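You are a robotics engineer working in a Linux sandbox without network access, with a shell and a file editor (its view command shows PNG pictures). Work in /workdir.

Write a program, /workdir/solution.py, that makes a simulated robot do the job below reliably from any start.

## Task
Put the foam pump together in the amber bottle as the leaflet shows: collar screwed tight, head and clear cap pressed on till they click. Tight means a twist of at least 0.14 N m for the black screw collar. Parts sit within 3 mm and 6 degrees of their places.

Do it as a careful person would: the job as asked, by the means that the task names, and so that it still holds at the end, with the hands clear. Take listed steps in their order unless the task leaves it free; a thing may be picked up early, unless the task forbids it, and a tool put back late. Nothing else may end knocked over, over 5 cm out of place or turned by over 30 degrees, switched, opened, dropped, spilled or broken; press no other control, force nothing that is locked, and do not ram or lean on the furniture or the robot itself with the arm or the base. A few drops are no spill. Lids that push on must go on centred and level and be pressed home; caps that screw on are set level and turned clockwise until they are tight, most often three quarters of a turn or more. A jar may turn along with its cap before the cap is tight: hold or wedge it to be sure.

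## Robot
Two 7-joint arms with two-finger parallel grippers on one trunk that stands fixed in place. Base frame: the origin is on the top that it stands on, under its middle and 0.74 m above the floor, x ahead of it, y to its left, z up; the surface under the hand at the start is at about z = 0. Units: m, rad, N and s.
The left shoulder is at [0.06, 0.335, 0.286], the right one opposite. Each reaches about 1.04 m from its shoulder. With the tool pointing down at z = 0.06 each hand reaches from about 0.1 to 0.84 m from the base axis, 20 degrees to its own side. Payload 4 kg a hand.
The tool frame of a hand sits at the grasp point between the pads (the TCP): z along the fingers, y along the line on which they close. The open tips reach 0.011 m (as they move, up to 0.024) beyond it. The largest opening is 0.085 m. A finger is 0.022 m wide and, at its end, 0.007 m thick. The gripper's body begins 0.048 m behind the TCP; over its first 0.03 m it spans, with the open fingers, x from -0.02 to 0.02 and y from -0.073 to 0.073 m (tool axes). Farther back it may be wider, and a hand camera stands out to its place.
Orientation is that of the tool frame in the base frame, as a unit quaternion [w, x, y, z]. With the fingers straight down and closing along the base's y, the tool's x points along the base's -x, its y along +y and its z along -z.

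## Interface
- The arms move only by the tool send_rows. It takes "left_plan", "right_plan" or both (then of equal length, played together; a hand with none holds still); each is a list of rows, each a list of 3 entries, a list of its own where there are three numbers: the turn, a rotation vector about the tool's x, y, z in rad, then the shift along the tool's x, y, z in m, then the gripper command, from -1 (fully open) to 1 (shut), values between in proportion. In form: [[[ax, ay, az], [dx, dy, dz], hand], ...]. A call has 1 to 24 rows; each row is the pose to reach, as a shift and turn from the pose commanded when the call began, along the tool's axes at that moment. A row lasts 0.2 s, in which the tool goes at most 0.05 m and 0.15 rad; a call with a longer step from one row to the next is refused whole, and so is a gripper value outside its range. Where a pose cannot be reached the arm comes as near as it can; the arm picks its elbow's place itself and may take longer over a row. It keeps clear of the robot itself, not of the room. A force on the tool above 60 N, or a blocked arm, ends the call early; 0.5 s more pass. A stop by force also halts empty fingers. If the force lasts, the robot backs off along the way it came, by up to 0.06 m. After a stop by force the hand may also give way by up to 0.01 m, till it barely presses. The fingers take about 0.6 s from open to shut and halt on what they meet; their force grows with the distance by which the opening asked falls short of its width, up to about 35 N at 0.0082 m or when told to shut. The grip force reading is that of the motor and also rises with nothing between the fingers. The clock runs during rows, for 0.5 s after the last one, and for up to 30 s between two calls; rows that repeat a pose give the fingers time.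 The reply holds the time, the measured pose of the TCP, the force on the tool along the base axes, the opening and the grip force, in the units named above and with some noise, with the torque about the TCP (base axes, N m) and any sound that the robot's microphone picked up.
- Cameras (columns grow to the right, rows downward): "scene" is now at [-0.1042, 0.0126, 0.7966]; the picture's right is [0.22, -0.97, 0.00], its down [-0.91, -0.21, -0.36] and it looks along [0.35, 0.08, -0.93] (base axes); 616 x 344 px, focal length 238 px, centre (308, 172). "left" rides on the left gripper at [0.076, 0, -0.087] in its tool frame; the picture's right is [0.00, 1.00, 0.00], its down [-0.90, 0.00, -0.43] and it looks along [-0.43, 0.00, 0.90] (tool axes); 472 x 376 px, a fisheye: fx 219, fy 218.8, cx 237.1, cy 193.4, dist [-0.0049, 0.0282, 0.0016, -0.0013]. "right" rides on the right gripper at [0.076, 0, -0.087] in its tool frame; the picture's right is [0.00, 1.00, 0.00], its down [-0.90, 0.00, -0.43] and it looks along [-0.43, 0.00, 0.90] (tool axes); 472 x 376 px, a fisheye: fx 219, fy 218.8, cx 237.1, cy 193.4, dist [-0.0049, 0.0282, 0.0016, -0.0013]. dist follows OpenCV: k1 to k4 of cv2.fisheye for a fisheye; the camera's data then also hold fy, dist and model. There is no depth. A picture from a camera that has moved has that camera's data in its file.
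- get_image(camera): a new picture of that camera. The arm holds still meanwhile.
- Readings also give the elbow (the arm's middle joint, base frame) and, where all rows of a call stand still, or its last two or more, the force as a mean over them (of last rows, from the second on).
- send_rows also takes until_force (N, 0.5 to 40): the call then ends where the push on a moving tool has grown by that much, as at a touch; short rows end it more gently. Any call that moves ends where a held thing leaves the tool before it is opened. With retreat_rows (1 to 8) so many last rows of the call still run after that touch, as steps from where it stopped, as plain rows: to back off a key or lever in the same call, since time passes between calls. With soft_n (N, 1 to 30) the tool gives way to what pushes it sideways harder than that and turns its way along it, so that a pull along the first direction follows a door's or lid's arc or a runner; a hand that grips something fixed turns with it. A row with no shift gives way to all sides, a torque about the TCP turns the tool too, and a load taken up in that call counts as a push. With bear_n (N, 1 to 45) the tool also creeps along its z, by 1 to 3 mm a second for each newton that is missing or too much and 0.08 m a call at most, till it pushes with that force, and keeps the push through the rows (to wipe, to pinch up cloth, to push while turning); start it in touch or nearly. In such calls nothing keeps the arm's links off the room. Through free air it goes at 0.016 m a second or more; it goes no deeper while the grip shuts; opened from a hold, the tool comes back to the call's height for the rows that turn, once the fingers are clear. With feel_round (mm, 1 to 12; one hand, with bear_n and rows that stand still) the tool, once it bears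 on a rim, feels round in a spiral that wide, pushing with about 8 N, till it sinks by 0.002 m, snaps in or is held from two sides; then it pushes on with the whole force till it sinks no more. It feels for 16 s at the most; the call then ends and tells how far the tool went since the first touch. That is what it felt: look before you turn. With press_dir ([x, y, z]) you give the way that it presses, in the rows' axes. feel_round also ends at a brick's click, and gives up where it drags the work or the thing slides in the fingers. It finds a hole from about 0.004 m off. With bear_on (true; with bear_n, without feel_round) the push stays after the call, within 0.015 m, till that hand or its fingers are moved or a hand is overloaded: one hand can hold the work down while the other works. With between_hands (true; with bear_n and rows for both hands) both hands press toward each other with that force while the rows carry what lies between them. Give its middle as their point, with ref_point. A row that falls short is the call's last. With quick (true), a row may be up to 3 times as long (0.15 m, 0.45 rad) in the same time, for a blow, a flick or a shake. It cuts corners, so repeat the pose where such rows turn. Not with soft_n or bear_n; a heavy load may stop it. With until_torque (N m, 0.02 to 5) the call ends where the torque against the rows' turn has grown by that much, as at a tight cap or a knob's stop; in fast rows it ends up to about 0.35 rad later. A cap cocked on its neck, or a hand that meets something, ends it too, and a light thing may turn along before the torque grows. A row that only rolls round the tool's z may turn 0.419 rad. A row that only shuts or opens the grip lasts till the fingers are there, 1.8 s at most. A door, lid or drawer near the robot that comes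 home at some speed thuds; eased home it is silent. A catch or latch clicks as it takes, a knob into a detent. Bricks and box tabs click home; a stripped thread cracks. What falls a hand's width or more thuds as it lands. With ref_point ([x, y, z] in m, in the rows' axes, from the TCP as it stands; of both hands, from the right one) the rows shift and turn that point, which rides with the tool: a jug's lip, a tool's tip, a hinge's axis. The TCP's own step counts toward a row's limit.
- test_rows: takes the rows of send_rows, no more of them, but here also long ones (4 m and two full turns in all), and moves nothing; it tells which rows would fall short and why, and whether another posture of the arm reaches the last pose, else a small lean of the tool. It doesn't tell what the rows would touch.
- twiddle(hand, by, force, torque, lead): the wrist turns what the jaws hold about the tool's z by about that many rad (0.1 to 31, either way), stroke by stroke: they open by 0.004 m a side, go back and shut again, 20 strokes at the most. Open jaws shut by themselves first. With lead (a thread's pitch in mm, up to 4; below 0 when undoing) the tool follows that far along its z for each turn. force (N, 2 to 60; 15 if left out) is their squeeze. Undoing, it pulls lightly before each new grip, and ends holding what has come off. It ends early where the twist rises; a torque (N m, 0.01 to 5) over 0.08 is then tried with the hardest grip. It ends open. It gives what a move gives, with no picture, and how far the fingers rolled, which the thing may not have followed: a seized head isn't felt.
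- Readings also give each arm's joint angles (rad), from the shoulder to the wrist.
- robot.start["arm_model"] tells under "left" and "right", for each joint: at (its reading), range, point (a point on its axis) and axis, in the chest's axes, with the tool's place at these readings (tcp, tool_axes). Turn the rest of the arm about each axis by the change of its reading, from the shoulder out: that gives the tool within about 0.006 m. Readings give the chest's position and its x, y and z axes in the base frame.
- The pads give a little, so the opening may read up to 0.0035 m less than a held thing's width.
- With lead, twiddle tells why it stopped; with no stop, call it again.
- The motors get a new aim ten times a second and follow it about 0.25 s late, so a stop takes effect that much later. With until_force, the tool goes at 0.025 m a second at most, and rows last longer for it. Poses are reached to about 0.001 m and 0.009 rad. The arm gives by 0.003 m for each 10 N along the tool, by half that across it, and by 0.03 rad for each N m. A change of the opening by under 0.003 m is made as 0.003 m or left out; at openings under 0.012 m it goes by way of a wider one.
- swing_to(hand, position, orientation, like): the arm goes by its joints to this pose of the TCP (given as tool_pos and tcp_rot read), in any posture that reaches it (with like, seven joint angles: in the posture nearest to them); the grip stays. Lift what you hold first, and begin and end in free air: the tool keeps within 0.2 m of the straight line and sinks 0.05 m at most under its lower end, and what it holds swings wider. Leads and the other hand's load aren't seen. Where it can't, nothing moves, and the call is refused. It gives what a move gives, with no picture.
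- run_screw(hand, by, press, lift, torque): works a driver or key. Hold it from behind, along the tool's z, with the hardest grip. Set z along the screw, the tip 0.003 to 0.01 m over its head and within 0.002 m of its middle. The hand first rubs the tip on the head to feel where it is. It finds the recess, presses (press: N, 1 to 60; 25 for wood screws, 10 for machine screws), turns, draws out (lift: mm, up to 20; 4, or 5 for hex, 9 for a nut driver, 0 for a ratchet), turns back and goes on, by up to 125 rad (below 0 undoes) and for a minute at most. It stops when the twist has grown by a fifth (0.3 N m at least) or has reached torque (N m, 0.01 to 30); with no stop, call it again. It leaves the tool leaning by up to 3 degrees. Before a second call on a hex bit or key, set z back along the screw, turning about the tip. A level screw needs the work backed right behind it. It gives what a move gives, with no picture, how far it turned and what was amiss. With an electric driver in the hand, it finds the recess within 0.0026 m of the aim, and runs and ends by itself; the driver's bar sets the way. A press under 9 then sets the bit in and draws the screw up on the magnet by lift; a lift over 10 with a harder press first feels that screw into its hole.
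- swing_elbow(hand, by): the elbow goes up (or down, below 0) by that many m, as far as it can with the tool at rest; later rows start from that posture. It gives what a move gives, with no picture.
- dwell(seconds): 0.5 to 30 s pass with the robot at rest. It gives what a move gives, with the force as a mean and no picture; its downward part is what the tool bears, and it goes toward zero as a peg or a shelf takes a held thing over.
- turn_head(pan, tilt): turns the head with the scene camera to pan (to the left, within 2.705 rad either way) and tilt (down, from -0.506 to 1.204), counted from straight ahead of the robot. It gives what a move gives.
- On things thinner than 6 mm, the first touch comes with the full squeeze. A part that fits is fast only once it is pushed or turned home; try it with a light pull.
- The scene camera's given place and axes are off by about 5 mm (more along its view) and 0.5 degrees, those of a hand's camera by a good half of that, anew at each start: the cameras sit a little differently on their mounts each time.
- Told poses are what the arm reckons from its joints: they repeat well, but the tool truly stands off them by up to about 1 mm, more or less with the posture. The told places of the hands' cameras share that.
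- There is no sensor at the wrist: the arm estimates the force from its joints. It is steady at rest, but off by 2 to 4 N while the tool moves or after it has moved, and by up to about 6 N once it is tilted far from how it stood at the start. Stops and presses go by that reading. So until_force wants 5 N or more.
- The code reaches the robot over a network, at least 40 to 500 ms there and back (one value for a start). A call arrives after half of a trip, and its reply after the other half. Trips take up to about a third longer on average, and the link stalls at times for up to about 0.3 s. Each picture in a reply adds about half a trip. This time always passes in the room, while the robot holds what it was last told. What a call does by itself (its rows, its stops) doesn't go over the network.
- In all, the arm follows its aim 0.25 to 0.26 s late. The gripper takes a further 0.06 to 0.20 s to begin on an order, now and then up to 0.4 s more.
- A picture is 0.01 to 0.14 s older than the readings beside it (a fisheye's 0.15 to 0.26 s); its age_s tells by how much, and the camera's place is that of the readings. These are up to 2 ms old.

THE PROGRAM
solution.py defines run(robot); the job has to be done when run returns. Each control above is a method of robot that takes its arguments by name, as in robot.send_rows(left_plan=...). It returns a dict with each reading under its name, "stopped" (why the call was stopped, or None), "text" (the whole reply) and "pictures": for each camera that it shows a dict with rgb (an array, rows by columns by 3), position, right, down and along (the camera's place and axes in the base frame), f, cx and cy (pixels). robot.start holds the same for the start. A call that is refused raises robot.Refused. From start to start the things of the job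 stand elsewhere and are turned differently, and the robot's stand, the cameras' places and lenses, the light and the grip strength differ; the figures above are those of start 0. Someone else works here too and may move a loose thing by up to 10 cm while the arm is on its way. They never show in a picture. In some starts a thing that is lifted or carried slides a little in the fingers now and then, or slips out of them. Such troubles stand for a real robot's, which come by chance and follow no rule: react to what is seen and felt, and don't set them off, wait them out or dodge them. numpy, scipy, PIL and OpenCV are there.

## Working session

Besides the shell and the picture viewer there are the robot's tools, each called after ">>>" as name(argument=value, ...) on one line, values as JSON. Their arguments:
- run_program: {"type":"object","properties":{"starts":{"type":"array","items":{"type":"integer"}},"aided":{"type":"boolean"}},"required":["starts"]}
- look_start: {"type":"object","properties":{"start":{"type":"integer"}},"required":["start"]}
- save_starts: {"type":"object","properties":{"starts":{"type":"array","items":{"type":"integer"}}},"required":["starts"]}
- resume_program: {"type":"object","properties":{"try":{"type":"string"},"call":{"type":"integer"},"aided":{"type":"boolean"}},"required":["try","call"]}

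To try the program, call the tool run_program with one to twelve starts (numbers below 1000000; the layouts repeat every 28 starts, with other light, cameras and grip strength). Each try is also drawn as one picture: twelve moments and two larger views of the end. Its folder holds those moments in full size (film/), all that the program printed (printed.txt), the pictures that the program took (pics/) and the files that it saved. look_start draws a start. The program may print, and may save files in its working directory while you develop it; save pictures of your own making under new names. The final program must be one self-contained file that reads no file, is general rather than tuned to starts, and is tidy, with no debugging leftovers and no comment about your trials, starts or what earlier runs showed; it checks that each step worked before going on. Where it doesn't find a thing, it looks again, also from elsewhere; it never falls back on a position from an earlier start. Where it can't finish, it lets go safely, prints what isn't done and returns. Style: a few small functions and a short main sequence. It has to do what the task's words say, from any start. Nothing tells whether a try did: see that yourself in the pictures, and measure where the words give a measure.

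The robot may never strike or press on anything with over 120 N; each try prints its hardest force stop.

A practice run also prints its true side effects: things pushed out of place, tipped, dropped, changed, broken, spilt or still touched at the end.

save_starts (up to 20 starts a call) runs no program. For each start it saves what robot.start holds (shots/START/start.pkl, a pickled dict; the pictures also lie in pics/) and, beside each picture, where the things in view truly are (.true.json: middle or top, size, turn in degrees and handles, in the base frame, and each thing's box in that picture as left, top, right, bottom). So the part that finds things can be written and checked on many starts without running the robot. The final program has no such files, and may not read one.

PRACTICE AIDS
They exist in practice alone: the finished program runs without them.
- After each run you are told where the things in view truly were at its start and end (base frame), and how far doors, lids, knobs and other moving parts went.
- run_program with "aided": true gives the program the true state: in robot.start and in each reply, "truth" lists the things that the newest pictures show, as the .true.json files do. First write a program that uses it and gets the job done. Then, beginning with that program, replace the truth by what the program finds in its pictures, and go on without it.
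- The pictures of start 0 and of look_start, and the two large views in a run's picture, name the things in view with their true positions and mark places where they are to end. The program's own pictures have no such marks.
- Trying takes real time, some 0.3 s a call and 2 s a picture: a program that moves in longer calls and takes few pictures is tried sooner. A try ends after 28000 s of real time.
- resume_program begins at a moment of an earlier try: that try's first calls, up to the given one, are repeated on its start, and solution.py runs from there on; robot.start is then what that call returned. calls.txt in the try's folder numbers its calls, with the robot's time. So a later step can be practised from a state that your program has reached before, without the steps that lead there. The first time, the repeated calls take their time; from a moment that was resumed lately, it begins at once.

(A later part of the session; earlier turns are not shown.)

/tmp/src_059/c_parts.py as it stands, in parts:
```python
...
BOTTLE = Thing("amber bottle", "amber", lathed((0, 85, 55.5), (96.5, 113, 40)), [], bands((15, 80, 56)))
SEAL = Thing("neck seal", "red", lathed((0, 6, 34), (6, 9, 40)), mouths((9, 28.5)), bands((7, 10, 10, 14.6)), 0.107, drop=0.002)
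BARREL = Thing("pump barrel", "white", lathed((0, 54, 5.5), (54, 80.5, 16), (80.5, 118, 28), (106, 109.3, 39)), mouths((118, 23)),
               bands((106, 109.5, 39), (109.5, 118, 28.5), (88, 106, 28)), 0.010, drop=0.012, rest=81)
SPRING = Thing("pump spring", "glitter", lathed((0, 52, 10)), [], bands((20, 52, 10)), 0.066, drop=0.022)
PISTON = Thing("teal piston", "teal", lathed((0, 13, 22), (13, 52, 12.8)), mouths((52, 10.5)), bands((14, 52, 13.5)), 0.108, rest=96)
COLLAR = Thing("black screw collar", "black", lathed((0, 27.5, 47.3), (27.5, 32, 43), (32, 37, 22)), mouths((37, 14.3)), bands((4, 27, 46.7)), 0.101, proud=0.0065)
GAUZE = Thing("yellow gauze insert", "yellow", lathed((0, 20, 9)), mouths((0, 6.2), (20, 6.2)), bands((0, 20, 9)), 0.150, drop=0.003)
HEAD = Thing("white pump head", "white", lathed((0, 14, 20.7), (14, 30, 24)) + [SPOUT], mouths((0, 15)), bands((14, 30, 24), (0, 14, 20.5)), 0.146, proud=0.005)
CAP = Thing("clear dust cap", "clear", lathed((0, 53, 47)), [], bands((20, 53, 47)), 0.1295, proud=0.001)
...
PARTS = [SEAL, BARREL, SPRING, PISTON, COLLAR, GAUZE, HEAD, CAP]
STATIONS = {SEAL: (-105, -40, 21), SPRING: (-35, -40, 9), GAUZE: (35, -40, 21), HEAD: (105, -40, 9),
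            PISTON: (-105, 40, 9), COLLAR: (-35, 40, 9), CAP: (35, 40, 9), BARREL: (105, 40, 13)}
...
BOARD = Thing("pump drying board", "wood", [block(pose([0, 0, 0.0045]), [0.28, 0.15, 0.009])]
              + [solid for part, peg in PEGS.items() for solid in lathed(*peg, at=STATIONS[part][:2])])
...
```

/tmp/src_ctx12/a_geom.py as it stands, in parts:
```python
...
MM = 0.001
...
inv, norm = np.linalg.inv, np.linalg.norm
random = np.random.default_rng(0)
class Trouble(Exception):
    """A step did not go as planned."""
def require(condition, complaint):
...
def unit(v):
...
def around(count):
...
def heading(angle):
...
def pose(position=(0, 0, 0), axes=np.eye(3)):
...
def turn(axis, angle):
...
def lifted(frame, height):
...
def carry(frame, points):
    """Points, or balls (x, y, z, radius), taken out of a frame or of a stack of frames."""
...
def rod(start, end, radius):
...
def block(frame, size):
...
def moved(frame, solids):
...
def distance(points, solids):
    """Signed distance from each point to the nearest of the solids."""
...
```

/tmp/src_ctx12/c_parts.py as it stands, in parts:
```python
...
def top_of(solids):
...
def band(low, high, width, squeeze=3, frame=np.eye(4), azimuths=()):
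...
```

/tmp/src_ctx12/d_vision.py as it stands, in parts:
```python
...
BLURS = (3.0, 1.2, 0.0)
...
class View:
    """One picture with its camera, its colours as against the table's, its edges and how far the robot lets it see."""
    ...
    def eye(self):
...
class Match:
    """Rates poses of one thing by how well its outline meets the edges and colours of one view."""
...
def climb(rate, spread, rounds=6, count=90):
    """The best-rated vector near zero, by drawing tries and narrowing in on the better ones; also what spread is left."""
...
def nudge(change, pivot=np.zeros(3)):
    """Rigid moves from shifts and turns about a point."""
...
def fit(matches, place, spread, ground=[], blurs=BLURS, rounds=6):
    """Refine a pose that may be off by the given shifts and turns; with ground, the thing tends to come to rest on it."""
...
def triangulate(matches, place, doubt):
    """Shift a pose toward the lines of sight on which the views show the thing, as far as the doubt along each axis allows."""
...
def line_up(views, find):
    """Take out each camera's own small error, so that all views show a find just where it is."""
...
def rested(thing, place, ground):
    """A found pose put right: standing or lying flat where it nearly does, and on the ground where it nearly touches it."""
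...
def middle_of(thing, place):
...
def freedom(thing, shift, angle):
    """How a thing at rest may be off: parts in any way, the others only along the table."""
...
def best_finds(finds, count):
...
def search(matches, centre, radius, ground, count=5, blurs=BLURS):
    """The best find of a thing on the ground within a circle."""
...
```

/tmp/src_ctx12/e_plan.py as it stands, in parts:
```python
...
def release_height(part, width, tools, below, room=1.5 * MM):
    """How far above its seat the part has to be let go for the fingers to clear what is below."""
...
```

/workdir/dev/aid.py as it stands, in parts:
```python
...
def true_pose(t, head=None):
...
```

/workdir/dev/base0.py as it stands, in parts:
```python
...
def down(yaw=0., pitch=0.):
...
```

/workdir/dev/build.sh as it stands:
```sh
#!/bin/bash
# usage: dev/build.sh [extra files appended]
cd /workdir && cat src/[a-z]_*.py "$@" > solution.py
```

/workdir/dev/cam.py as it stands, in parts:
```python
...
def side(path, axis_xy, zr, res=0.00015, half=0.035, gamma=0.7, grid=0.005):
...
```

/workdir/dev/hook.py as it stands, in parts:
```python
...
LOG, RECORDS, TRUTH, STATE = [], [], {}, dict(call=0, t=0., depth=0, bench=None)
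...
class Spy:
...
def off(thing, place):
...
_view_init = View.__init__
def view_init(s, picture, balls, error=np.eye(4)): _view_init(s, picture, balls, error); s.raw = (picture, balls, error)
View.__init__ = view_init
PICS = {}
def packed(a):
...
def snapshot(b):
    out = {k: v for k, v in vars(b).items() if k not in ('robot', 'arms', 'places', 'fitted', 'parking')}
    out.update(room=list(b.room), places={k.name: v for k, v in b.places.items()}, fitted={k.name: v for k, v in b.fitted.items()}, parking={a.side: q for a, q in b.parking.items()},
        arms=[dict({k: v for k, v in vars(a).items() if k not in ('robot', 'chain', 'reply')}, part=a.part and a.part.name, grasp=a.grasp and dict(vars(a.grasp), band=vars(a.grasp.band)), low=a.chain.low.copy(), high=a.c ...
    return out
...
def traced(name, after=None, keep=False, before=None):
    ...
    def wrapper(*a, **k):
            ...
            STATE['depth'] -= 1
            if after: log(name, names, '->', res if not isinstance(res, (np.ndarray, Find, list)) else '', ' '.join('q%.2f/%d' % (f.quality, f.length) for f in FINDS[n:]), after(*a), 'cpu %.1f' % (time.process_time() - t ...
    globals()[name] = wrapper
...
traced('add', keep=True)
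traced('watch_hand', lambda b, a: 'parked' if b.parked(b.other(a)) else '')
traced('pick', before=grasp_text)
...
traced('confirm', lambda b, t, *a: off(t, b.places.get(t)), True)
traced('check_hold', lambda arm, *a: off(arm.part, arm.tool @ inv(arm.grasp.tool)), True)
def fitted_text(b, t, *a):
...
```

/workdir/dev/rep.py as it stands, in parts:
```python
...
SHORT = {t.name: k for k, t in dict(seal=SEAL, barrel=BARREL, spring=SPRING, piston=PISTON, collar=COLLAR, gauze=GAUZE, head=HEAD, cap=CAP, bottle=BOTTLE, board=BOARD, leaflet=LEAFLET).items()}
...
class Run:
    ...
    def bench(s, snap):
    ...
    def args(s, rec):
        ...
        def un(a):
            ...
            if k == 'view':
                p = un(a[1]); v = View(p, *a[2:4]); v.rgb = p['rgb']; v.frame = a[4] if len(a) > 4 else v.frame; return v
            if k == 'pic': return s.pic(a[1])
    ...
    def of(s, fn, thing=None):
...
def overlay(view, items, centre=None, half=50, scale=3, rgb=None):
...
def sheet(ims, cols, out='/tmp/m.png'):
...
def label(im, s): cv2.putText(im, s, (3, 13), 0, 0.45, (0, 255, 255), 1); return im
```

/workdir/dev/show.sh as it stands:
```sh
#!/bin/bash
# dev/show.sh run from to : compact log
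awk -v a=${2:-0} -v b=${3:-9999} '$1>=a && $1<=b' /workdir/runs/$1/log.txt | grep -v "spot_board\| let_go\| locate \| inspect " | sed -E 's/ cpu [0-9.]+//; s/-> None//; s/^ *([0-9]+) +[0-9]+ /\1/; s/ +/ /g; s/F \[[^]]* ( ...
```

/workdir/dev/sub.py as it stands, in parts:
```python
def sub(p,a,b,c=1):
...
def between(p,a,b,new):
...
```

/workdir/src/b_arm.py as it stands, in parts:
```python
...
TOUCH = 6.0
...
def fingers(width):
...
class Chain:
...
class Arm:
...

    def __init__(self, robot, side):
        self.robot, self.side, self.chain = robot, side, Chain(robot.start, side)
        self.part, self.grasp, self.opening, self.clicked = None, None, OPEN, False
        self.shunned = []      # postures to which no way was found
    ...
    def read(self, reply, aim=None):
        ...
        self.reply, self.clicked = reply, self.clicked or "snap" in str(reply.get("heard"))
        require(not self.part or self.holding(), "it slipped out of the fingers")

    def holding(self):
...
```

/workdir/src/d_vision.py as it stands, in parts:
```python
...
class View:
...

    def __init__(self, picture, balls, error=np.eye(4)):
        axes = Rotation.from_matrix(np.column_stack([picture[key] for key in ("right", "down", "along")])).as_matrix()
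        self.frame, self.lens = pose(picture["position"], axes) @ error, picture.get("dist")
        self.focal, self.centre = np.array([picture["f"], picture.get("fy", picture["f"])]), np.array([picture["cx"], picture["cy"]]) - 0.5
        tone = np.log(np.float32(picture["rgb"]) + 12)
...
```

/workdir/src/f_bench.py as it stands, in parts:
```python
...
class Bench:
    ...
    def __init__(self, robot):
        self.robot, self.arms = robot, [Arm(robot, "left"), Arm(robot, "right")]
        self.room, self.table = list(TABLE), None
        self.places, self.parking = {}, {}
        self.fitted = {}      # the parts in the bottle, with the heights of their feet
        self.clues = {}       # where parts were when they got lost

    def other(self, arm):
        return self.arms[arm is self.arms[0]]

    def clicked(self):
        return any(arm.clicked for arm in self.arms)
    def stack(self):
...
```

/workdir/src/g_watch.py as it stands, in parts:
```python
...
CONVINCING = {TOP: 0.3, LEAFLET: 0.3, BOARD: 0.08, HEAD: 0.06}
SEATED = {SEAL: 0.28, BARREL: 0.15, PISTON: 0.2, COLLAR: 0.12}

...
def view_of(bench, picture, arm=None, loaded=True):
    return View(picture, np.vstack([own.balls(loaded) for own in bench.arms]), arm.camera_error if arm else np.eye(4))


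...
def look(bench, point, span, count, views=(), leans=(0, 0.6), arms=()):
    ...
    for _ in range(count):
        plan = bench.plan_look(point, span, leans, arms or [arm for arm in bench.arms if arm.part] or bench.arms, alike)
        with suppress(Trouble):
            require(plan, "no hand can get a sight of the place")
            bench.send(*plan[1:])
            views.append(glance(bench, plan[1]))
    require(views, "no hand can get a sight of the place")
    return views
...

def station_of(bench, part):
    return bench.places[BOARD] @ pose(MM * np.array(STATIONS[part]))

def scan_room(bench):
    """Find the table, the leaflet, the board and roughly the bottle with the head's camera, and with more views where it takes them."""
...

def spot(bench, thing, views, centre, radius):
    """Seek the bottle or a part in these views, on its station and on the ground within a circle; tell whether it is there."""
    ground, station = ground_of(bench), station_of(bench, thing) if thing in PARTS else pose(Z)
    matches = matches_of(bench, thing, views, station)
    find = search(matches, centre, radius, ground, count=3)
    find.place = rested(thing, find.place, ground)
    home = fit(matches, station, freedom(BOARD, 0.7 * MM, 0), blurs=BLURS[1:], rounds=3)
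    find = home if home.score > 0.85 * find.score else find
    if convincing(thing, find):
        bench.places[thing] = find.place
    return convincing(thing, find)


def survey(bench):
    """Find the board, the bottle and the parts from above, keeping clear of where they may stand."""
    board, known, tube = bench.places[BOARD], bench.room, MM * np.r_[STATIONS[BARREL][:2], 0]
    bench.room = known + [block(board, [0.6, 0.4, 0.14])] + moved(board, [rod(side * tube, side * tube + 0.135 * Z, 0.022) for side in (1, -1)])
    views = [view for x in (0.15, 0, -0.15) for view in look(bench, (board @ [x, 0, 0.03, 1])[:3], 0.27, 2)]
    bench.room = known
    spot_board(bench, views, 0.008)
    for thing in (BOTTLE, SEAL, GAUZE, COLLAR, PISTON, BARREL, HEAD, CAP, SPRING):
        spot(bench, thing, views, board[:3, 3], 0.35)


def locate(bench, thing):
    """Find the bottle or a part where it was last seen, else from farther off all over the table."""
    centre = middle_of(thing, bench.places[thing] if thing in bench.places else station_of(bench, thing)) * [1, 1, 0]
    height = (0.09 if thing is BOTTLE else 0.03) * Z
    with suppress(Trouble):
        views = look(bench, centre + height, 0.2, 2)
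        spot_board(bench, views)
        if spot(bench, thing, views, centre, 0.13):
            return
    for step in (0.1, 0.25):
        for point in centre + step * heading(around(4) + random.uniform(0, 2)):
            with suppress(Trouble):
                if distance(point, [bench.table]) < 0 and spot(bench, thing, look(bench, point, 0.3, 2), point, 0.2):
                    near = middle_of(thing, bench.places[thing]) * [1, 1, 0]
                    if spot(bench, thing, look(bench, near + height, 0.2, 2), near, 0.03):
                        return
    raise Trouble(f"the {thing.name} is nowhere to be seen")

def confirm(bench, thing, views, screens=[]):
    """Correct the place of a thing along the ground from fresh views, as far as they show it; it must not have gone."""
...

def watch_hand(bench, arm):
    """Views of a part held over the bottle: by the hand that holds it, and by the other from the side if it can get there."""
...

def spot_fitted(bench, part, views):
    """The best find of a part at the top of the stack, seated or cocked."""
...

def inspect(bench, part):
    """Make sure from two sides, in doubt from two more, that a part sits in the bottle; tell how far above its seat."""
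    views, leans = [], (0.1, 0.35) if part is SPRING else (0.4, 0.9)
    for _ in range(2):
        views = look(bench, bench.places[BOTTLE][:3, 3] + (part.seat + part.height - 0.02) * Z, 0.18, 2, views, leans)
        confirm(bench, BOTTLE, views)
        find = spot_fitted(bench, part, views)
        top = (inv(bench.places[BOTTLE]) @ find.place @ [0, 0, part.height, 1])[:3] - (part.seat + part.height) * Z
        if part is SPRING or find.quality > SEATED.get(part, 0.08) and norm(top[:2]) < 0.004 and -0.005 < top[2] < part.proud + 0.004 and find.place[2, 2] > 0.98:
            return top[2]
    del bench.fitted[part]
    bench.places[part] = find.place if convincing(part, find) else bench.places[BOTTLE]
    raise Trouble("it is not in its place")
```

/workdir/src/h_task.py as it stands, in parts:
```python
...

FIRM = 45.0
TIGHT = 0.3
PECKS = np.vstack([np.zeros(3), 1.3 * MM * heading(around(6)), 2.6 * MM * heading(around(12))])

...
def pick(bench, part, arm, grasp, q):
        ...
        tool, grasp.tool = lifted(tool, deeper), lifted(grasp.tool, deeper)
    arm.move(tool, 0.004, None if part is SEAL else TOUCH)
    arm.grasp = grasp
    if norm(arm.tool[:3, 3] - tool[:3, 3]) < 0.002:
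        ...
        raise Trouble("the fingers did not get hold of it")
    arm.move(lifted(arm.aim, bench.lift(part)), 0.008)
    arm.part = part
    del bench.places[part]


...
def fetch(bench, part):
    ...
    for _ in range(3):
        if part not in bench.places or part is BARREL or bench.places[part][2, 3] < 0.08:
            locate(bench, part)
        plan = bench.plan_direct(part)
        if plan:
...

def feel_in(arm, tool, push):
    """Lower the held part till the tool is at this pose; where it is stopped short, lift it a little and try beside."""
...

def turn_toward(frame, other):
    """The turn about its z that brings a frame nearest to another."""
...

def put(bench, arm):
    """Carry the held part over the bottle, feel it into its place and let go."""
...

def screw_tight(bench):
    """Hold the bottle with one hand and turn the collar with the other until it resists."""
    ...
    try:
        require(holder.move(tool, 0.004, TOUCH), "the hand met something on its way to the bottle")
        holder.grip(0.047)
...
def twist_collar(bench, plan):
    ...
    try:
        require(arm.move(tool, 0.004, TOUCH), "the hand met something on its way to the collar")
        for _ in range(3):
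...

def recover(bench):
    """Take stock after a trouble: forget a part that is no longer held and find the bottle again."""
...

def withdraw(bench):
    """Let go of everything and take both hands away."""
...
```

```bash
cd /workdir; cat > /tmp/e2.py <<'EOF'
exec(open('/workdir/dev/sub.py').read())
sub('src/b_arm.py', '''        require(not self.part or self.holding(), "it slipped out of the fingers")
''', '''        if self.part and not self.holding():
            self.clues[self.part], self.part = self.tool[:3, 3], None
            raise Trouble("it slipped out of the fingers")
''')
sub('src/b_arm.py', '''    def __init__(self, robot, side):
        self.robot, self.side, self.chain = robot, side, Chain(robot.start, side)
''', '''    def __init__(self, robot, side, clues):
        self.robot, self.side, self.chain, self.clues = robot, side, Chain(robot.start, side), clues
''')
sub('src/f_bench.py', '''        self.clues = {}       # where parts were when they got lost
''', '')
sub('src/f_bench.py', '''        self.robot, self.arms = robot, [Arm(robot, "left"), Arm(robot, "right")]
''', '''        self.clues = {}       # where parts were when they got lost
        self.robot, self.arms = robot, [Arm(robot, side, self.clues) for side in ("left", "right")]
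''')
sub('src/f_bench.py', '''    def clicked(self):''', '''    def holder(self):
        return next((arm for arm in self.arms if arm.part), None)

    def whereabouts(self, thing):
        """The point of the table over which a thing was last known to be."""
        point = middle_of(thing, self.places[thing]) if thing in self.places else self.clues.get(thing, self.station(thing)[:3, 3])
        return point * [1, 1, 0]

    def station(self, part):
        return self.places[BOARD] @ pose(MM * np.array(STATIONS[part]))

    def on_bottle(self, part):
        return part in self.fitted or not self.holder() and norm(self.whereabouts(part) - self.whereabouts(BOTTLE)) < 0.035

    def clicked(self):''')
between('src/g_watch.py', 'def station_of', 'def scan_room', '')
sub('src/g_watch.py', '''        plan = bench.plan_look(point, span, leans, arms or [arm for arm in bench.arms if arm.part] or bench.arms, alike)
        with suppress(Trouble):
            require(plan, "no hand can get a sight of the place")
            bench.send(*plan[1:])
            views.append(glance(bench, plan[1]))
''', '''        plan = bench.plan_look(point, span, leans, arms or [arm for arm in bench.arms if arm.part] or bench.arms, alike)
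        if plan:
            with suppress(Trouble):
                bench.send(*plan[1:])
                views.append(glance(bench, plan[1]))
''')
between('src/g_watch.py', 'def spot(', 'def confirm', '''def spot(bench, thing, views, centre, radius):
    """Seek the bottle or a part in these views, on its station and on the ground within a circle; tell whether it is there."""
    ground, station = ground_of(bench), bench.station(thing) if thing in PARTS else pose(Z)
    matches = matches_of(bench, thing, views, station)
    find = search(matches, centre, radius, ground, count=3)
    find.place = rested(thing, find.place, ground)
    whole = sum(Match(match.thing, match.view, []).outline(find.place, 0)[1].sum() for match in matches)
    find.length = max(find.length, 0.6 * whole)      # a find that is mostly hidden proves little
    home = fit(matches, station, freedom(BOARD, 0.7 * MM, 0), blurs=BLURS[1:], rounds=3)
    find = home if home.score > 0.85 * find.score else find
    if convincing(thing, find):
        bench.places[thing] = find.place
    return convincing(thing, find)


def straighten(bench, views):
    """Turn each hand's camera about the pads, which leave that open, till all views agree on the board."""
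    matches, spread = matches_of(bench, BOARD, views, bench.places[BOARD]), np.r_[freedom(BOARD, 0.002, 0.01), [0, 0, 0, 0.01, 0.01, 0.004] * 2]
    for blur, share in zip((*BLURS, 0.0), (1, 0.5, 0.2, 0.1)):
        board = bench.places[BOARD]
        outlines = [match.outline(board, blur) for match in matches]

        def unpack(changes):
            turns = {arm: nudge(changes[..., k:k + 6], PADS_IN_CAMERA) for arm, k in zip(bench.arms, (6, 12))}
            return nudge(changes[..., :6], board[:3, 3]) @ board, turns

        def rate(changes):
            places, turns = unpack(changes)
            return sum(match.rate(outline, view.frame @ inv(view.frame @ turns[view.arm]) @ places, blur)
                       for view, match, outline in zip(views, matches, outlines))
        bench.places[BOARD], turns = unpack(climb(rate, share * spread, rounds=10))
        for arm in bench.arms:
            arm.camera_error = arm.camera_error @ turns[arm]
        for view in views:
            view.frame = view.frame @ turns[view.arm]


def survey(bench):
    """Find the board, the bottle and the parts from above, keeping clear of where they may stand."""
    board, known, tube, views = bench.places[BOARD], bench.room, MM * np.r_[STATIONS[BARREL][:2], 0], []
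    bench.room = known + [block(board, [0.6, 0.4, 0.14])] + moved(board, [rod(side * tube, side * tube + 0.135 * Z, 0.022) for side in (1, -1)])
    for arm, x in itertools.product(bench.arms, (0.15, 0.05, -0.05, -0.15)):
        with suppress(Trouble):
            views = look(bench, (board @ [x, 0, 0.03, 1])[:3], 0.27, 1, views, arms=[arm])
    bench.room = known
    require(views, "neither hand can get a sight of the board")
    spot_board(bench, views, 0.008)
    straighten(bench, views)
    for thing in (BOTTLE, SEAL, GAUZE, COLLAR, PISTON, BARREL, HEAD, CAP, SPRING):
        spot(bench, thing, views, board[:3, 3], 0.35)


def locate(bench, thing):
    """Find the bottle or a part where it was last seen, else from farther off all over the table."""
    centre, height = bench.whereabouts(thing), (0.09 if thing is BOTTLE else 0.03) * Z
    with suppress(Trouble):
        views = look(bench, centre + height, 0.2, 2)
        spot_board(bench, views)
        if spot(bench, thing, views, centre, 0.13):
            return
    for step in (0.1, 0.25):
        for point in centre + step * heading(around(4) + random.uniform(0, 2)):
            with suppress(Trouble):
                if distance(point, [bench.table]) < 0 and spot(bench, thing, look(bench, point, 0.3, 2), point, 0.2):
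                    near = bench.whereabouts(thing)
                    if spot(bench, thing, look(bench, near + height, 0.2, 2), near, 0.03):
                        return
    raise Trouble(f"the {thing.name} is nowhere to be seen")


''')
sub('src/g_watch.py', '''SEATED =''', '''PADS_IN_CAMERA = np.array([0, 0.034, 0.104])
SEATED =''')
sub('src/g_watch.py', '''    return View(picture, np.vstack([own.balls(loaded) for own in bench.arms]), arm.camera_error if arm else np.eye(4))
''', '''    return View(picture, np.vstack([own.balls(loaded) for own in bench.arms]), arm)
''')
sub('src/d_vision.py', '''    def __init__(self, picture, balls, error=np.eye(4)):
        axes = Rotation.from_matrix(np.column_stack([picture[key] for key in ("right", "down", "along")])).as_matrix()
        self.frame, self.lens = pose(picture["position"], axes) @ error, picture.get("dist")
''', '''    def __init__(self, picture, balls, arm=None):
        axes = Rotation.from_matrix(np.column_stack([picture[key] for key in ("right", "down", "along")])).as_matrix()
        self.arm, self.lens = arm, picture.get("dist")
        self.frame = pose(picture["position"], axes) @ (arm.camera_error if arm else np.eye(4))
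''')
between('src/g_watch.py', 'def watch_hand', 'def spot_fitted', '''def watchers(bench, arm):
    """The arms that see a part held over the bottle: the one that holds it, and the other if it can get to look from the side."""
    helper, point = bench.other(arm), (bench.places[BOTTLE] @ [0, 0, top_of(bench.stack()) + 0.02, 1])[:3]
    swept = np.vstack(carry(pose(np.outer([0, 0.5, 1], -bench.hover_height(arm.part) * Z)), arm.balls()))
    plan = bench.plan_look(point, 0.24, (0.9, 1.4), [helper], lambda way: 2 - 2 * abs(way @ arm.tool[:3, 1]), swept)
    with suppress(Trouble):
        if plan:
            bench.go(*plan[1:])
            return [helper, arm]
    return [arm]


def check_hold(bench, arm, views):
    """Correct how the part sits between the fingers, and line the views up on it."""
    close = fingers(arm.width) + moved(inv(arm.tool) @ bench.places[BOTTLE], bench.stack())
    matches = [Match(arm.part, view.within(arm.tool), [], close) for view in views]
    doubt = [MM, 0.3 * MM + abs(arm.width - arm.grasp.band.width) / 2, MM]
    find = triangulate(matches, inv(arm.grasp.tool), doubt)
    slid = best_finds([fit(matches, find.place, [0.004, 0, 0.004, 0, 0.12, 0], blurs=(BLURS[1], *BLURS[1:])) for _ in range(3)], 1)[0]
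    slid = triangulate(matches, slid.place, doubt)
    if slid.score > 1.5 * find.score + 10:
        find = slid
    if convincing(arm.part, find):
        arm.grasp.tool = inv(find.place)
        line_up(views, find)
    for view in views:
        view.within(inv(arm.tool))


''')
between('src/g_watch.py', 'def inspect', None, '''def inspect(bench, part):
    """Make sure from two sides, in doubt from two more, that a part sits in the bottle; tell how far above its seat."""
    views, leans = [], (0.1, 0.35) if part is SPRING else (0.4, 0.9)
    bench.fitted.setdefault(part, part.seat + part.proud)
    bench.places.pop(part, None)
    for _ in range(2):
        views = look(bench, bench.places[BOTTLE][:3, 3] + (part.seat + part.height - 0.02) * Z, 0.18, 2, views, leans)
        confirm(bench, BOTTLE, views)
        find = spot_fitted(bench, part, views)
        top = (inv(bench.places[BOTTLE]) @ find.place @ [0, 0, part.height, 1])[:3] - (part.seat + part.height) * Z
        if part is SPRING or find.quality > SEATED.get(part, 0.08) and norm(top[:2]) < 0.004 and -0.005 < top[2] < part.proud + 0.004 and find.place[2, 2] > 0.98:
            return top[2]
    del bench.fitted[part]
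    bench.clues[part] = bench.places[BOTTLE][:3, 3]
    if find.quality > SEATED.get(part, 0.12):
        bench.places[part] = find.place
    raise Trouble("it is not in its place")
''')
# task
sub('src/h_task.py', '''    arm.move(tool, 0.004, None if part is SEAL else TOUCH)
''', '''    arm.move(tool, 0.004) if part is SEAL else arm.ease(tool)
''')
sub('src/h_task.py', '''    arm.move(lifted(arm.aim, bench.lift(part)), 0.008)
    arm.part = part
    del bench.places[part]
''', '''    arm.part, rise = part, bench.lift(part)
    del bench.places[part]
    arm.move(lifted(arm.aim, rise), 0.008)
''')
sub('src/h_task.py', '''        if part not in bench.places or part is BARREL or bench.places[part][2, 3] < 0.08:
            locate(bench, part)
''', '''        if not (part in bench.places and bench.on_bottle(part)):
            locate(bench, part)
''')
between('src/h_task.py', 'def feel_in', 'def turn_toward', '''def feel_in(arm, tool, pecks):
    """Lower the held part till the tool is at this pose; where it is stopped, lift it a little and try beside. Tell how short it stays."""
    centre, least, peck, height = np.zeros(3), np.inf, 0, arm.aim[2, 3] - tool[2, 3]
    while peck < pecks:
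        aim = pose(centre + PECKS[peck]) @ tool
        arm.move(lifted(aim, height))
        arm.move(lifted(aim, -0.002), 0.003, 2 * TOUCH if arm.part is HEAD else TOUCH)
        short = arm.tool[2, 3] - tool[2, 3]
        if short < SHORT_OF_SEAT:
            break
        if short < least - 0.002:
            centre, least, peck = centre + PECKS[peck], short, 0
        peck, height = peck + 1, short + 0.002
        arm.move(lifted(aim, height))
    return short


''')
between('src/h_task.py', 'def put(', 'def screw_tight', '''def release_pose(bench, arm, lookers):
    """The tool's pose for letting go of the held part, from fresh views of it and of the bottle."""
    part, views = arm.part, [view_of(bench, picture_of(bench, own.side), own, loaded=False) for own in lookers]
    check_hold(bench, arm, views)
    confirm(bench, BOTTLE, views, moved(arm.tool @ inv(arm.grasp.tool), part.solids))
    seat = lifted(bench.places[BOTTLE], part.seat) @ turn(Z, turn_toward(bench.places[BOTTLE], arm.aim @ inv(arm.grasp.tool)))
    above = release_height(part, arm.grasp.band.width, arm.grasp.tool, bench.stack(), 0)
    require(above < np.inf, "it has slid too far in the fingers")
    return lifted(seat @ arm.grasp.tool, part.proud + above)


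def lower(bench, arm):
    """Bring the held part down into its place, looking again each time that it is held up."""
    lookers, hover = watchers(bench, arm), arm.aim[2, 3]
    tool = release_pose(bench, arm, lookers)
    arm.move(lifted(tool, max(hover - tool[2, 3], 0.02)))
    for pecks in (1, 7, len(PECKS)):
        if pecks > 1:
            with suppress(Trouble):
                tool = release_pose(bench, arm, lookers)
        short = feel_in(arm, tool, pecks)
        if short < SHORT_OF_SEAT:
            return
    if short > 0.008:      # any deeper, it might take along what it is stuck on
        arm.move(lifted(arm.aim, hover - arm.aim[2, 3]), 0.008)
        raise Trouble("it does not go in")


def put(bench, arm):
    """Carry the held part over the bottle, feel it into its place and let go; if it slips there, it may be in all the same."""
    part, plan = arm.part, bench.plan_put(arm, arm.part, arm.grasp)
    require(plan, "the hand can't bring it to the bottle")
    bench.send(arm, plan[1])
    arm.clicked = bench.other(arm).clicked = False
    try:
        lower(bench, arm)
    except Trouble:
        if arm.part:
            raise
    if arm.part is SEAL:      # sliding deeper frees the inner finger if the ring clings to it
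        arm.part = None
        arm.grip(0.0135)
        arm.move(lifted(arm.tool, -0.015), 0.002, 30)
    let_go(arm)
    bench.fitted[part] = part.seat + part.proud


''')
sub('src/h_task.py', '''FIRM = 45.0
''', '''FIRM = 45.0
SHORT_OF_SEAT = 0.0025
''')
sub('src/h_task.py', 'require(holder.move(tool, 0.004, TOUCH), ', 'require(holder.ease(tool), ')
sub('src/h_task.py', 'require(arm.move(tool, 0.004, TOUCH), ', 'require(arm.ease(tool), ')
between('src/h_task.py', 'def recover', 'def withdraw', '''def recover(bench, part, afresh):
    """Take stock after a trouble: find the bottle again and see whether the part has stayed on it; to start afresh, set it down."""
    locate(bench, BOTTLE)
    if bench.holder() and afresh:
        set_down(bench, bench.holder())
    if bench.on_bottle(part):
        with suppress(Trouble):
            inspect(bench, part)


def add(bench, part):
    """Get one part into its place and make it fast, starting over where a step fails."""
    for attempt in range(8):
        try:
            if attempt:
                recover(bench, part, attempt % 2 == 0)
            if part not in bench.fitted:
                put(bench, bench.holder() or fetch(bench, part))
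                inspect(bench, part)
            if part.proud:
                screw_tight(bench) if part is COLLAR else press_home(bench, part)
                bench.fitted[part] = part.seat
                require(inspect(bench, part) < 0.003, "it is not home")
            return
        except Trouble as trouble:
            print(f"{part.name}: {trouble}")
    raise Trouble(f"gave up on the {part.name}")


''')
EOF
python3 /tmp/e2.py; grep -n "station_of\|camera_error" src/*.py dev/hook.py dev/rep.py dev/aid.py dev/ds.py dev/plantest.py dev/resume.py | cut -c1-160
```

```text
src/d_vision.py:32:        self.frame = pose(picture["position"], axes) @ (arm.camera_error if arm else np.eye(4))
src/g_watch.py:18:    arm.camera_error = inv(view.frame) @ inv(pads.place) @ view.frame
src/g_watch.py:134:            arm.camera_error = arm.camera_error @ turns[arm]
```

```bash
cd /workdir; cat > /tmp/e3.py <<'EOF'
exec(open('/workdir/dev/sub.py').read())
sub('src/h_task.py', '''    arm.move(lifted(tool, max(hover - tool[2, 3], 0.02)))
''', '')
sub('dev/hook.py', '''def view_init(s, picture, balls, error=np.eye(4)): _view_init(s, picture, balls, error); s.raw = (picture, balls, error)''',
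 '''def view_init(s, picture, balls, arm=None): _view_init(s, picture, balls, arm); s.raw = (picture, balls, arm and arm.side)''')
sub('dev/hook.py', "('robot', 'arms', 'places', 'fitted', 'parking')}", "('robot', 'arms', 'places', 'fitted', 'parking', 'clues')}")
sub('dev/hook.py', "('robot', 'chain', 'reply')}", "('robot', 'chain', 'reply', 'clues')}")
sub('dev/hook.py', "traced('watch_hand', lambda b, a: 'parked' if b.parked(b.other(a)) else '')", "traced('watchers', lambda b, a: 'parked' if b.parked(b.other(a)) else '')")
sub('dev/hook.py', "traced('check_hold', lambda arm, *a:", "traced('straighten', lambda b, v: off(BOARD, b.places[BOARD]) + ' ' + ' '.join('%s %d %s' % (a.side, sum(x.arm is a for x in v), np.degrees(Rotation.from_matrix(a.camera_error[:3, :3]).as_rotvec()).round(2)) for a in b.arms), True)\ntraced('check_hold', lambda b, arm, *a:")
sub('dev/hook.py', "res if not isinstance(res, (np.ndarray, Find, list)) else ''", "res if isinstance(res, (bool, np.bool_)) else ''")
sub('dev/rep.py', "v = View(p, *a[2:4]); v.rgb", "side = a[3] if isinstance(a[3], (str, type(None))) else next((x.side for x in box[0].arms if np.allclose(x.camera_error, a[3])), None); v = View(p, a[2], side and box[0].arms[side == 'right']); v.rgb")
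EOF
python3 /tmp/e3.py; cat > /tmp/t30.py <<'EOF'
exec(open('/workdir/dev/rep.py').read())
def bearing(b, views, rec):
    errs = {0: [], 1: []}
    for th in (BOTTLE, SEAL, COLLAR, PISTON):
        t = rec['truth'].get(th.name)
        if t and t['tilt'] < 3:
            T = true_pose(t)
            for m in matches_of(b, th, views, T):
                f = fit([m], T, [.002] * 3 + [0] * 3, blurs=BLURS[1:]); ray = unit(middle_of(th, T) - m.view.eye); d = (f.place - T)[:3, 3]
                if f.quality > .15 and f.length > 80: errs[m.view.arm is b.arms[1]].append(norm(d - ray * (ray @ d)))
    return ' '.join('%.2f/%d' % (1000 * np.sqrt(np.mean(np.square(e or [0]))), len(e)) for e in errs.values())
for name in sys.argv[1:]:
    r = Run(name); rec = r.of('spot', BOTTLE)[0]
    b, th, views, c, rad = r.args(rec); old = [a.camera_error.copy() for a in b.arms]
    s = bearing(b, views, rec); t0 = time.time(); straighten(b, views); dt = time.time() - t0
    print(name[-7:], [sum(v.arm is a for v in views) for a in b.arms], s, '->', bearing(b, views, rec), [np.degrees(Rotation.from_matrix((inv(o) @ a.camera_error)[:3, :3]).as_rotvec()).round(2) for o, a in zip(old, b.arms)], '%.1fs' % dt)
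EOF
python3 /tmp/t30.py 059_start28 059_start29 059_start30 059_start32 059_start33 059_start34 051_start19 051_start2 051_start24 051_start4
```

```text
start28 [0, 6] 0.00/0 1.38/18 -> 0.00/0 1.27/18 [array([-0.07, -0.12, -0.05]), array([ 0.01,  0.27, -0.14])] 1.6s
start29 [0, 6] 0.00/0 1.71/18 -> 0.00/0 1.60/17 [array([-0.1 ,  0.4 ,  0.02]), array([0.18, 0.33, 0.1 ])] 1.4s
start30 [0, 6] 0.00/0 3.55/17 -> 0.00/0 1.54/17 [array([0.39, 0.23, 0.21]), array([ 0.71, -0.27,  0.25])] 1.5s
start32 [0, 6] 0.00/0 1.34/22 -> 0.00/0 1.07/22 [array([ 0.02,  0.34, -0.1 ]), array([ 0.14, -0.04, -0.06])] 1.6s
start33 [0, 6] 0.00/0 1.16/10 -> 0.00/0 1.26/10 [array([ 0.06, -0.38,  0.12]), array([ 0.21, -0.08,  0.  ])] 1.4s
start34 [0, 6] 0.00/0 2.08/20 -> 0.00/0 1.40/20 [array([ 0.6 ,  0.53, -0.01]), array([ 0.37,  0.44, -0.26])] 1.6s
start19 [0, 6] 0.00/0 1.26/15 -> 0.00/0 1.20/15 [array([ 0.21, -0.57, -0.12]), array([ 0.18, -0.18,  0.2 ])] 1.5s
_start2 [6, 0] 1.04/15 0.00/0 -> 0.99/15 0.00/0 [array([-0.18, -0.23, -0.04]), array([ 0.04,  0.23, -0.12])] 1.5s
start24 [5, 1] 1.21/18 2.01/3 -> 1.12/19 0.66/3 [array([ 0.06, -0.16, -0.09]), array([ 0.3 , -0.36, -0.23])] 1.5s
_start4 [0, 6] 0.00/0 1.12/19 -> 0.00/0 0.94/20 [array([ 0.09, -0.85, -0.01]), array([0.12, 0.02, 0.14])] 1.5s
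```

```bash
cd /workdir; cat > /tmp/e4.py <<'EOF'
exec(open('/workdir/dev/sub.py').read())
sub('src/g_watch.py', '''    matches, spread = matches_of(bench, BOARD, views, bench.places[BOARD]), np.r_[freedom(BOARD, 0.002, 0.01), [0, 0, 0, 0.01, 0.01, 0.004] * 2]
''', '''    matches, used = matches_of(bench, BOARD, views, bench.places[BOARD]), [view.arm for view in views]
    spread = np.hstack([freedom(BOARD, 0.002, 0.01)] + [np.array([0, 0, 0, 0.01, 0.01, 0.004]) * (arm in used) for arm in bench.arms])
''')
EOF
python3 /tmp/e4.py; cat > /tmp/t31.py <<'EOF'
exec(open('/workdir/dev/rep.py').read())
ims = []
for name in sys.argv[1:]:
    r = Run(name)
    for part in (SPRING, BARREL):
        for rec in r.of('spot_fitted', part)[:1]:
            b, th, views = r.args(rec)[:3]
            c = b.places[BOTTLE][:3, 3] + 0.12 * Z
            for v in views[:2]: ims.append(label(overlay(v, [], c, 32, 4), name[-2:] + SHORT[part.name] + ' %.0f' % np.degrees(np.arccos(unit(v.eye - c)[2]))))
sheet(ims, 4)
EOF
python3 /tmp/t31.py 059_start28 059_start29 059_start30 059_start34; grep -h "spot_fitted" runs/05[2-9]*/log.txt | awk '{print $4, $6}' | sort | awk '{a[$1]=a[$1]" "$2} END {for (k in a) print k, a[k]}'
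```

```text
barrel  q0.30/704 q0.32/697 q0.35/763 q0.37/787
cap  q0.24/505 q0.24/628 q0.26/605 q0.27/489 q0.27/493 q0.34/620
piston  q0.36/278 q0.39/266 q0.42/256 q0.42/259
gauze  q0.31/148 q0.31/154 q0.37/147 q0.37/147
spring  q0.20/93 q0.23/90 q0.26/95 q0.33/90
seal  q0.51/613 q0.52/601 q0.58/631 q0.63/646
head  q0.35/477 q0.36/478 q0.36/481 q0.38/477 q0.39/441 q0.40/466 q0.42/472 q0.42/482
collar  q0.20/1157 q0.21/1150 q0.23/1155 q0.24/1128 q0.25/1195 q0.26/1152 q0.26/1232 q0.28/1246
```

View /tmp/m.png

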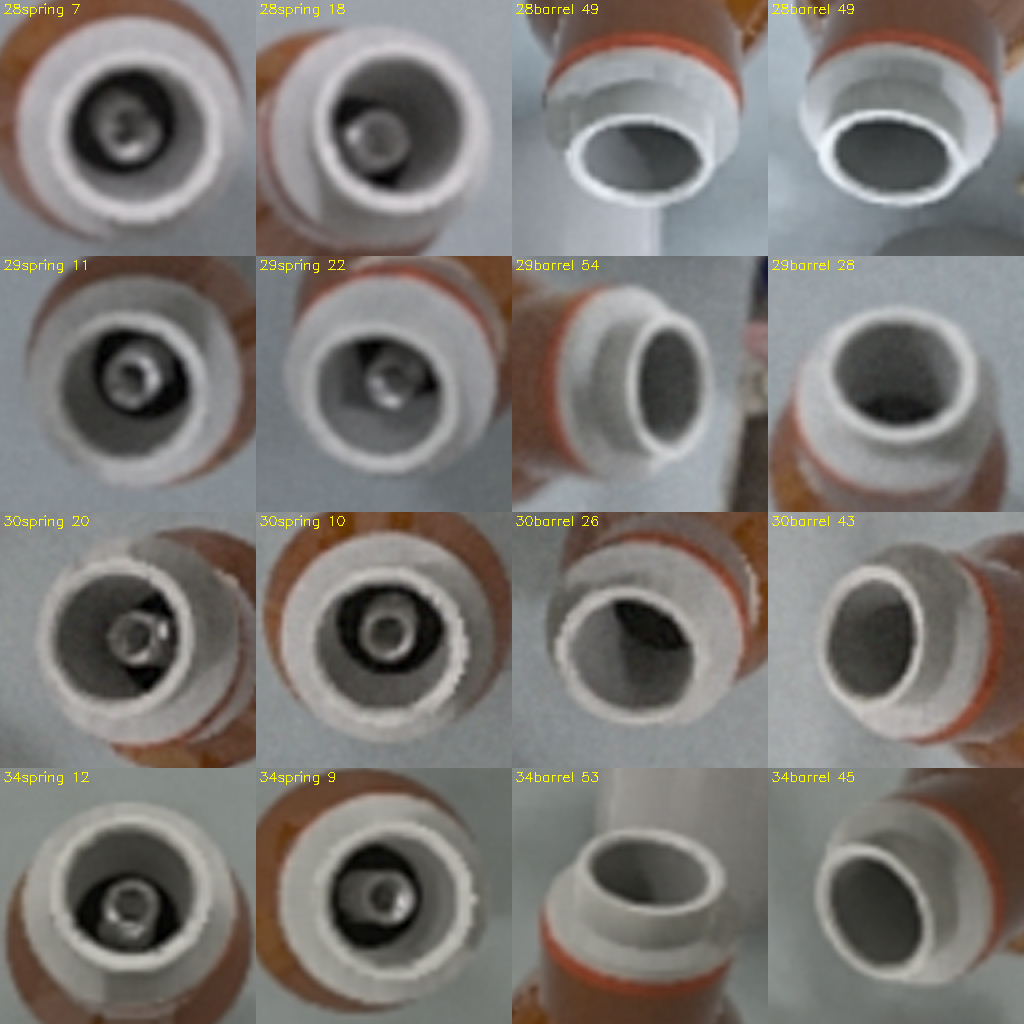

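```bash
cd /workdir; cat > dev/exp17.py <<'EOF'

def EXPERIMENT(b, robot):
    b.robot = Spy(robot)
    for a in b.arms: a.robot = b.robot
    for k in range(2):
        views = look(b, b.places[BOTTLE][:3, 3] + 0.11 * Z, 0.18, 3, (), (0.02, 0.25))
        confirm(b, BOTTLE, views)
        RECORDS.append(dict(fn='top%d' % k, call=STATE['call'], args=[packed(b), packed(views)], truth=dict(TRUTH)))
        if k == 0: add(b, SPRING)
    pics = [dict(p, rgb=cv2.imencode('.png', np.asarray(p['rgb']))[1]) for p, _ in PICS.values()]
    pickle.dump(dict(records=RECORDS, pics=pics, start={k: v for k, v in robot.start.items() if k != 'pictures'}), open('records.pkl', 'wb'))
EOF
echo 059_start29 059_start34 059_start28 > dev/resume.txt; dev/build.sh dev/aid.py dev/resume.py dev/hook.py dev/exp17.py; grep "add spring" runs/059_start{28,29,34}/log.txt; tail -22 dev/resume.py | head -3; python3 -c "import ast;ast.parse(open('/workdir/solution.py').read())"
```

```text
runs/059_start28/log.txt:  98   298 add spring 
runs/059_start29/log.txt:  89   279 add spring 
runs/059_start34/log.txt: 110   318 add spring 
        for rec in d['records']:
            if rec['fn'] == 'add':
                miss = max(np.abs(a['q'] - robot.start[a['side'] + '_joint angles']).max() for a in rec['args'][0][1]['arms'])
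```

```bash
cd /workdir; cat > dev/exp17.py <<'EOF'

def EXPERIMENT(b, robot):
    for k in range(2):
        views = look(b, b.places[BOTTLE][:3, 3] + 0.11 * Z, 0.18, 3, (), (0.02, 0.25))
        confirm(b, BOTTLE, views)
        RECORDS.append(dict(fn='top%d' % k, call=STATE['call'], args=[packed(b), packed(views)], truth=dict(TRUTH)))
        if k == 0: add(b, SPRING)
EOF
dev/build.sh dev/aid.py dev/resume.py dev/hook.py dev/exp17.py
```

```text
(no output)
```

>>> resume_program(try="059_start29", call=89, aided=true)

```text
start 29: the program ran to its end; ended at 506 s after 85 calls; force stops 0; side effects: none; picture: runs/061_start29/film.png
truly, at the start (base frame, m): amber bottle middle [0.172, 0.168, 0.057], turned -72.0 degrees; neck seal middle [0.112, 0.015, 0.026], turned -90.0 degrees; pump barrel middle [0.158, -0.274, 0.012], turned 54.0 degrees; pump spring middle [0.112, -0.055, 0.035], turned -90.0 degrees; teal piston middle [0.201, 0.041, 0.035], turned -84.0 degrees; yellow gauze insert middle [0.112, -0.125, 0.031], turned -90.0 degrees; black screw collar middle [0.192, -0.055, 0.028], turned -90.0 degrees; white pump head middle [0.122, -0.169, 0.02], turned -103.0 degrees; clear dust cap middle [0.192, -0.125, 0.036], turned -90.0 degrees; leaflet middle [0.445, 0.272, 0.133], turned -98.0 degrees; pump drying board middle [0.152, -0.09, 0.047], turned -90.0 degrees
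truly, at the end (base frame, m): amber bottle middle [0.172, 0.168, 0.057], turned -72.0 degrees; neck seal middle [0.173, 0.168, 0.112], turned -153.0 degrees; pump barrel middle [0.173, 0.169, 0.069], turned -95.0 degrees; pump spring middle [0.173, 0.169, 0.092], turned 119.0 degrees; teal piston middle [0.201, 0.041, 0.035], turned -84.0 degrees; black screw collar middle [0.192, -0.055, 0.028], turned -90.0 degrees; white pump head middle [0.122, -0.169, 0.02], turned -104.0 degrees; clear dust cap middle [0.192, -0.125, 0.036], turned -90.0 degrees; pump drying board middle [0.152, -0.09, 0.047], turned -90.0 degrees; leaflet middle [0.445, 0.272, 0.133], turned -98.0 degrees
pump spring: it slipped out of the fingers
pump spring: it has slid too far in the fingers
calls 174 t 505.6 cpu 22
```

```bash
cd /workdir; dev/show.sh 061_start29 0 999; cat > /tmp/t32.py <<'EOF'
exec(open('/workdir/dev/rep.py').read())
ims = []
r = Run(sys.argv[1])
for fn in ('top0', 'top1'):
    b, views = r.args(r.of(fn)[0]); c = b.places[BOTTLE][:3, 3] + 0.12 * Z
    for v in views: ims.append(label(overlay(v, [], c, 32, 4), fn + ' %.0f' % np.degrees(np.arccos(unit(v.eye - c)[2]))))
sheet(ims, 3)
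EOF
python3 /tmp/t32.py 061_start29
```

```text
89RESUMED miss 0.002000000000000224
95confirm bottle -> q0.43/2344 [1.7 1.4 -0.5] tilt 0/0
95add spring 
99 spot spring -> True q0.15/136 [1.5 1.4 -0.0] tilt 0/0
99 pick spring right w10.0 g1.0 tilt -0 vert 0 h 52 op 9
100 grip right [28.0] -> [27.6] gf 0.0 Fz 0.1
107 confirm spring -> q0.21/80 [4.8 1.3 -0.0] tilt 0/0
109 move right touch 6.0 True at [116.7 -53.4 75.6] short [-0.1 0.3 0.1] Fz 0.5 w [27.6]
110 grip right [7.0] -> [9.6] gf 30.3 Fz 0.5
111 STOP send_rows stopped in row 5 (right hand): the held thing left the tool; the commanded pose is now the measured one
111 TROUBLE it slipped out of the fingers
111 recover spring 
115 spot bottle -> True q0.24/1746 [0.4 2.1 -0.5] tilt 0/0
119 spot spring -> True q0.32/159 [-0.9 2.1 -0.0] tilt 0/0
119 pick spring right w10.0 g1.0 tilt -0 vert 0 h 52 op 9
120 grip right [28.0] -> [28.1] gf 0.0 Fz 0.4
122 confirm spring -> q0.22/66 [5.9 -2.5 -0.0] tilt 0/0
124 move right touch 6.0 True at [117.3 -58.5 75.5] short [-0.6 0.0 0.0] Fz 0.9 w [28.1]
125 grip right [7.0] -> [9.6] gf 31.0 Fz 1.1
126 put right 
130 watchers right -> 
132 check_hold right -> q0.28/160 [0.8 -2.4 3.4] tilt 0/2
132 confirm bottle -> q0.29/1443 [1.5 0.0 -0.5] tilt 0/0
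132 TROUBLE it has slid too far in the fingers
132 recover spring 
138 spot bottle -> True q0.25/1565 [2.3 0.7 -0.5] tilt 0/0
138 set_down right 
140 move right touch 6.0 False at [347.1 -46.4 66.8] short [0.4 0.3 6.4] Fz 2.5 w [9.2]
141 grip right [28.0] -> [28.3] gf 0.0 Fz 2.2
146 spot spring -> True q0.22/163 [-2.2 0.0 0.0] tilt 0/0
146 pick spring right w10.0 g1.0 tilt -0 vert 0 h 52 op 9
147 grip right [28.0] -> [28.3] gf 0.0 Fz -0.5
149 confirm spring -> q0.26/98 [0.1 -1.0 0.0] tilt 0/0
151 move right touch 6.0 True at [352.0 -51.7 66.3] short [-0.1 0.3 -0.2] Fz 1.2 w [28.3]
152 grip right [7.0] -> [9.6] gf 29.8 Fz 1.4
153 put right 
157 watchers right -> 
159 check_hold right -> q0.26/183 [-0.2 -0.3 -0.4] tilt 0/0
159 confirm bottle -> q0.24/1398 [1.6 1.1 -0.5] tilt 0/0
161 move right touch 6.0 True at [173.7 169.8 151.6] short [-0.2 0.4 -0.2] Fz 2. w [9.6]
162 TRUTH moved spring [0.173, 0.17, 0.112] -> [0.173, 0.17, 0.092] tilt 1
162 grip right [28.0] -> [28.3] gf 0.1 Fz 1.1
168 confirm bottle -> q0.40/1779 [1.8 1.8 -0.5] tilt 0/0
168 spot_fitted spring -> q0.00/0 [-0.2 1.1 -1.3] tilt 0/0 true [0.173, 0.169, 0.092]
174confirm bottle -> q0.39/2311 [0.4 1.8 -0.5] tilt 0/0
174END
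```

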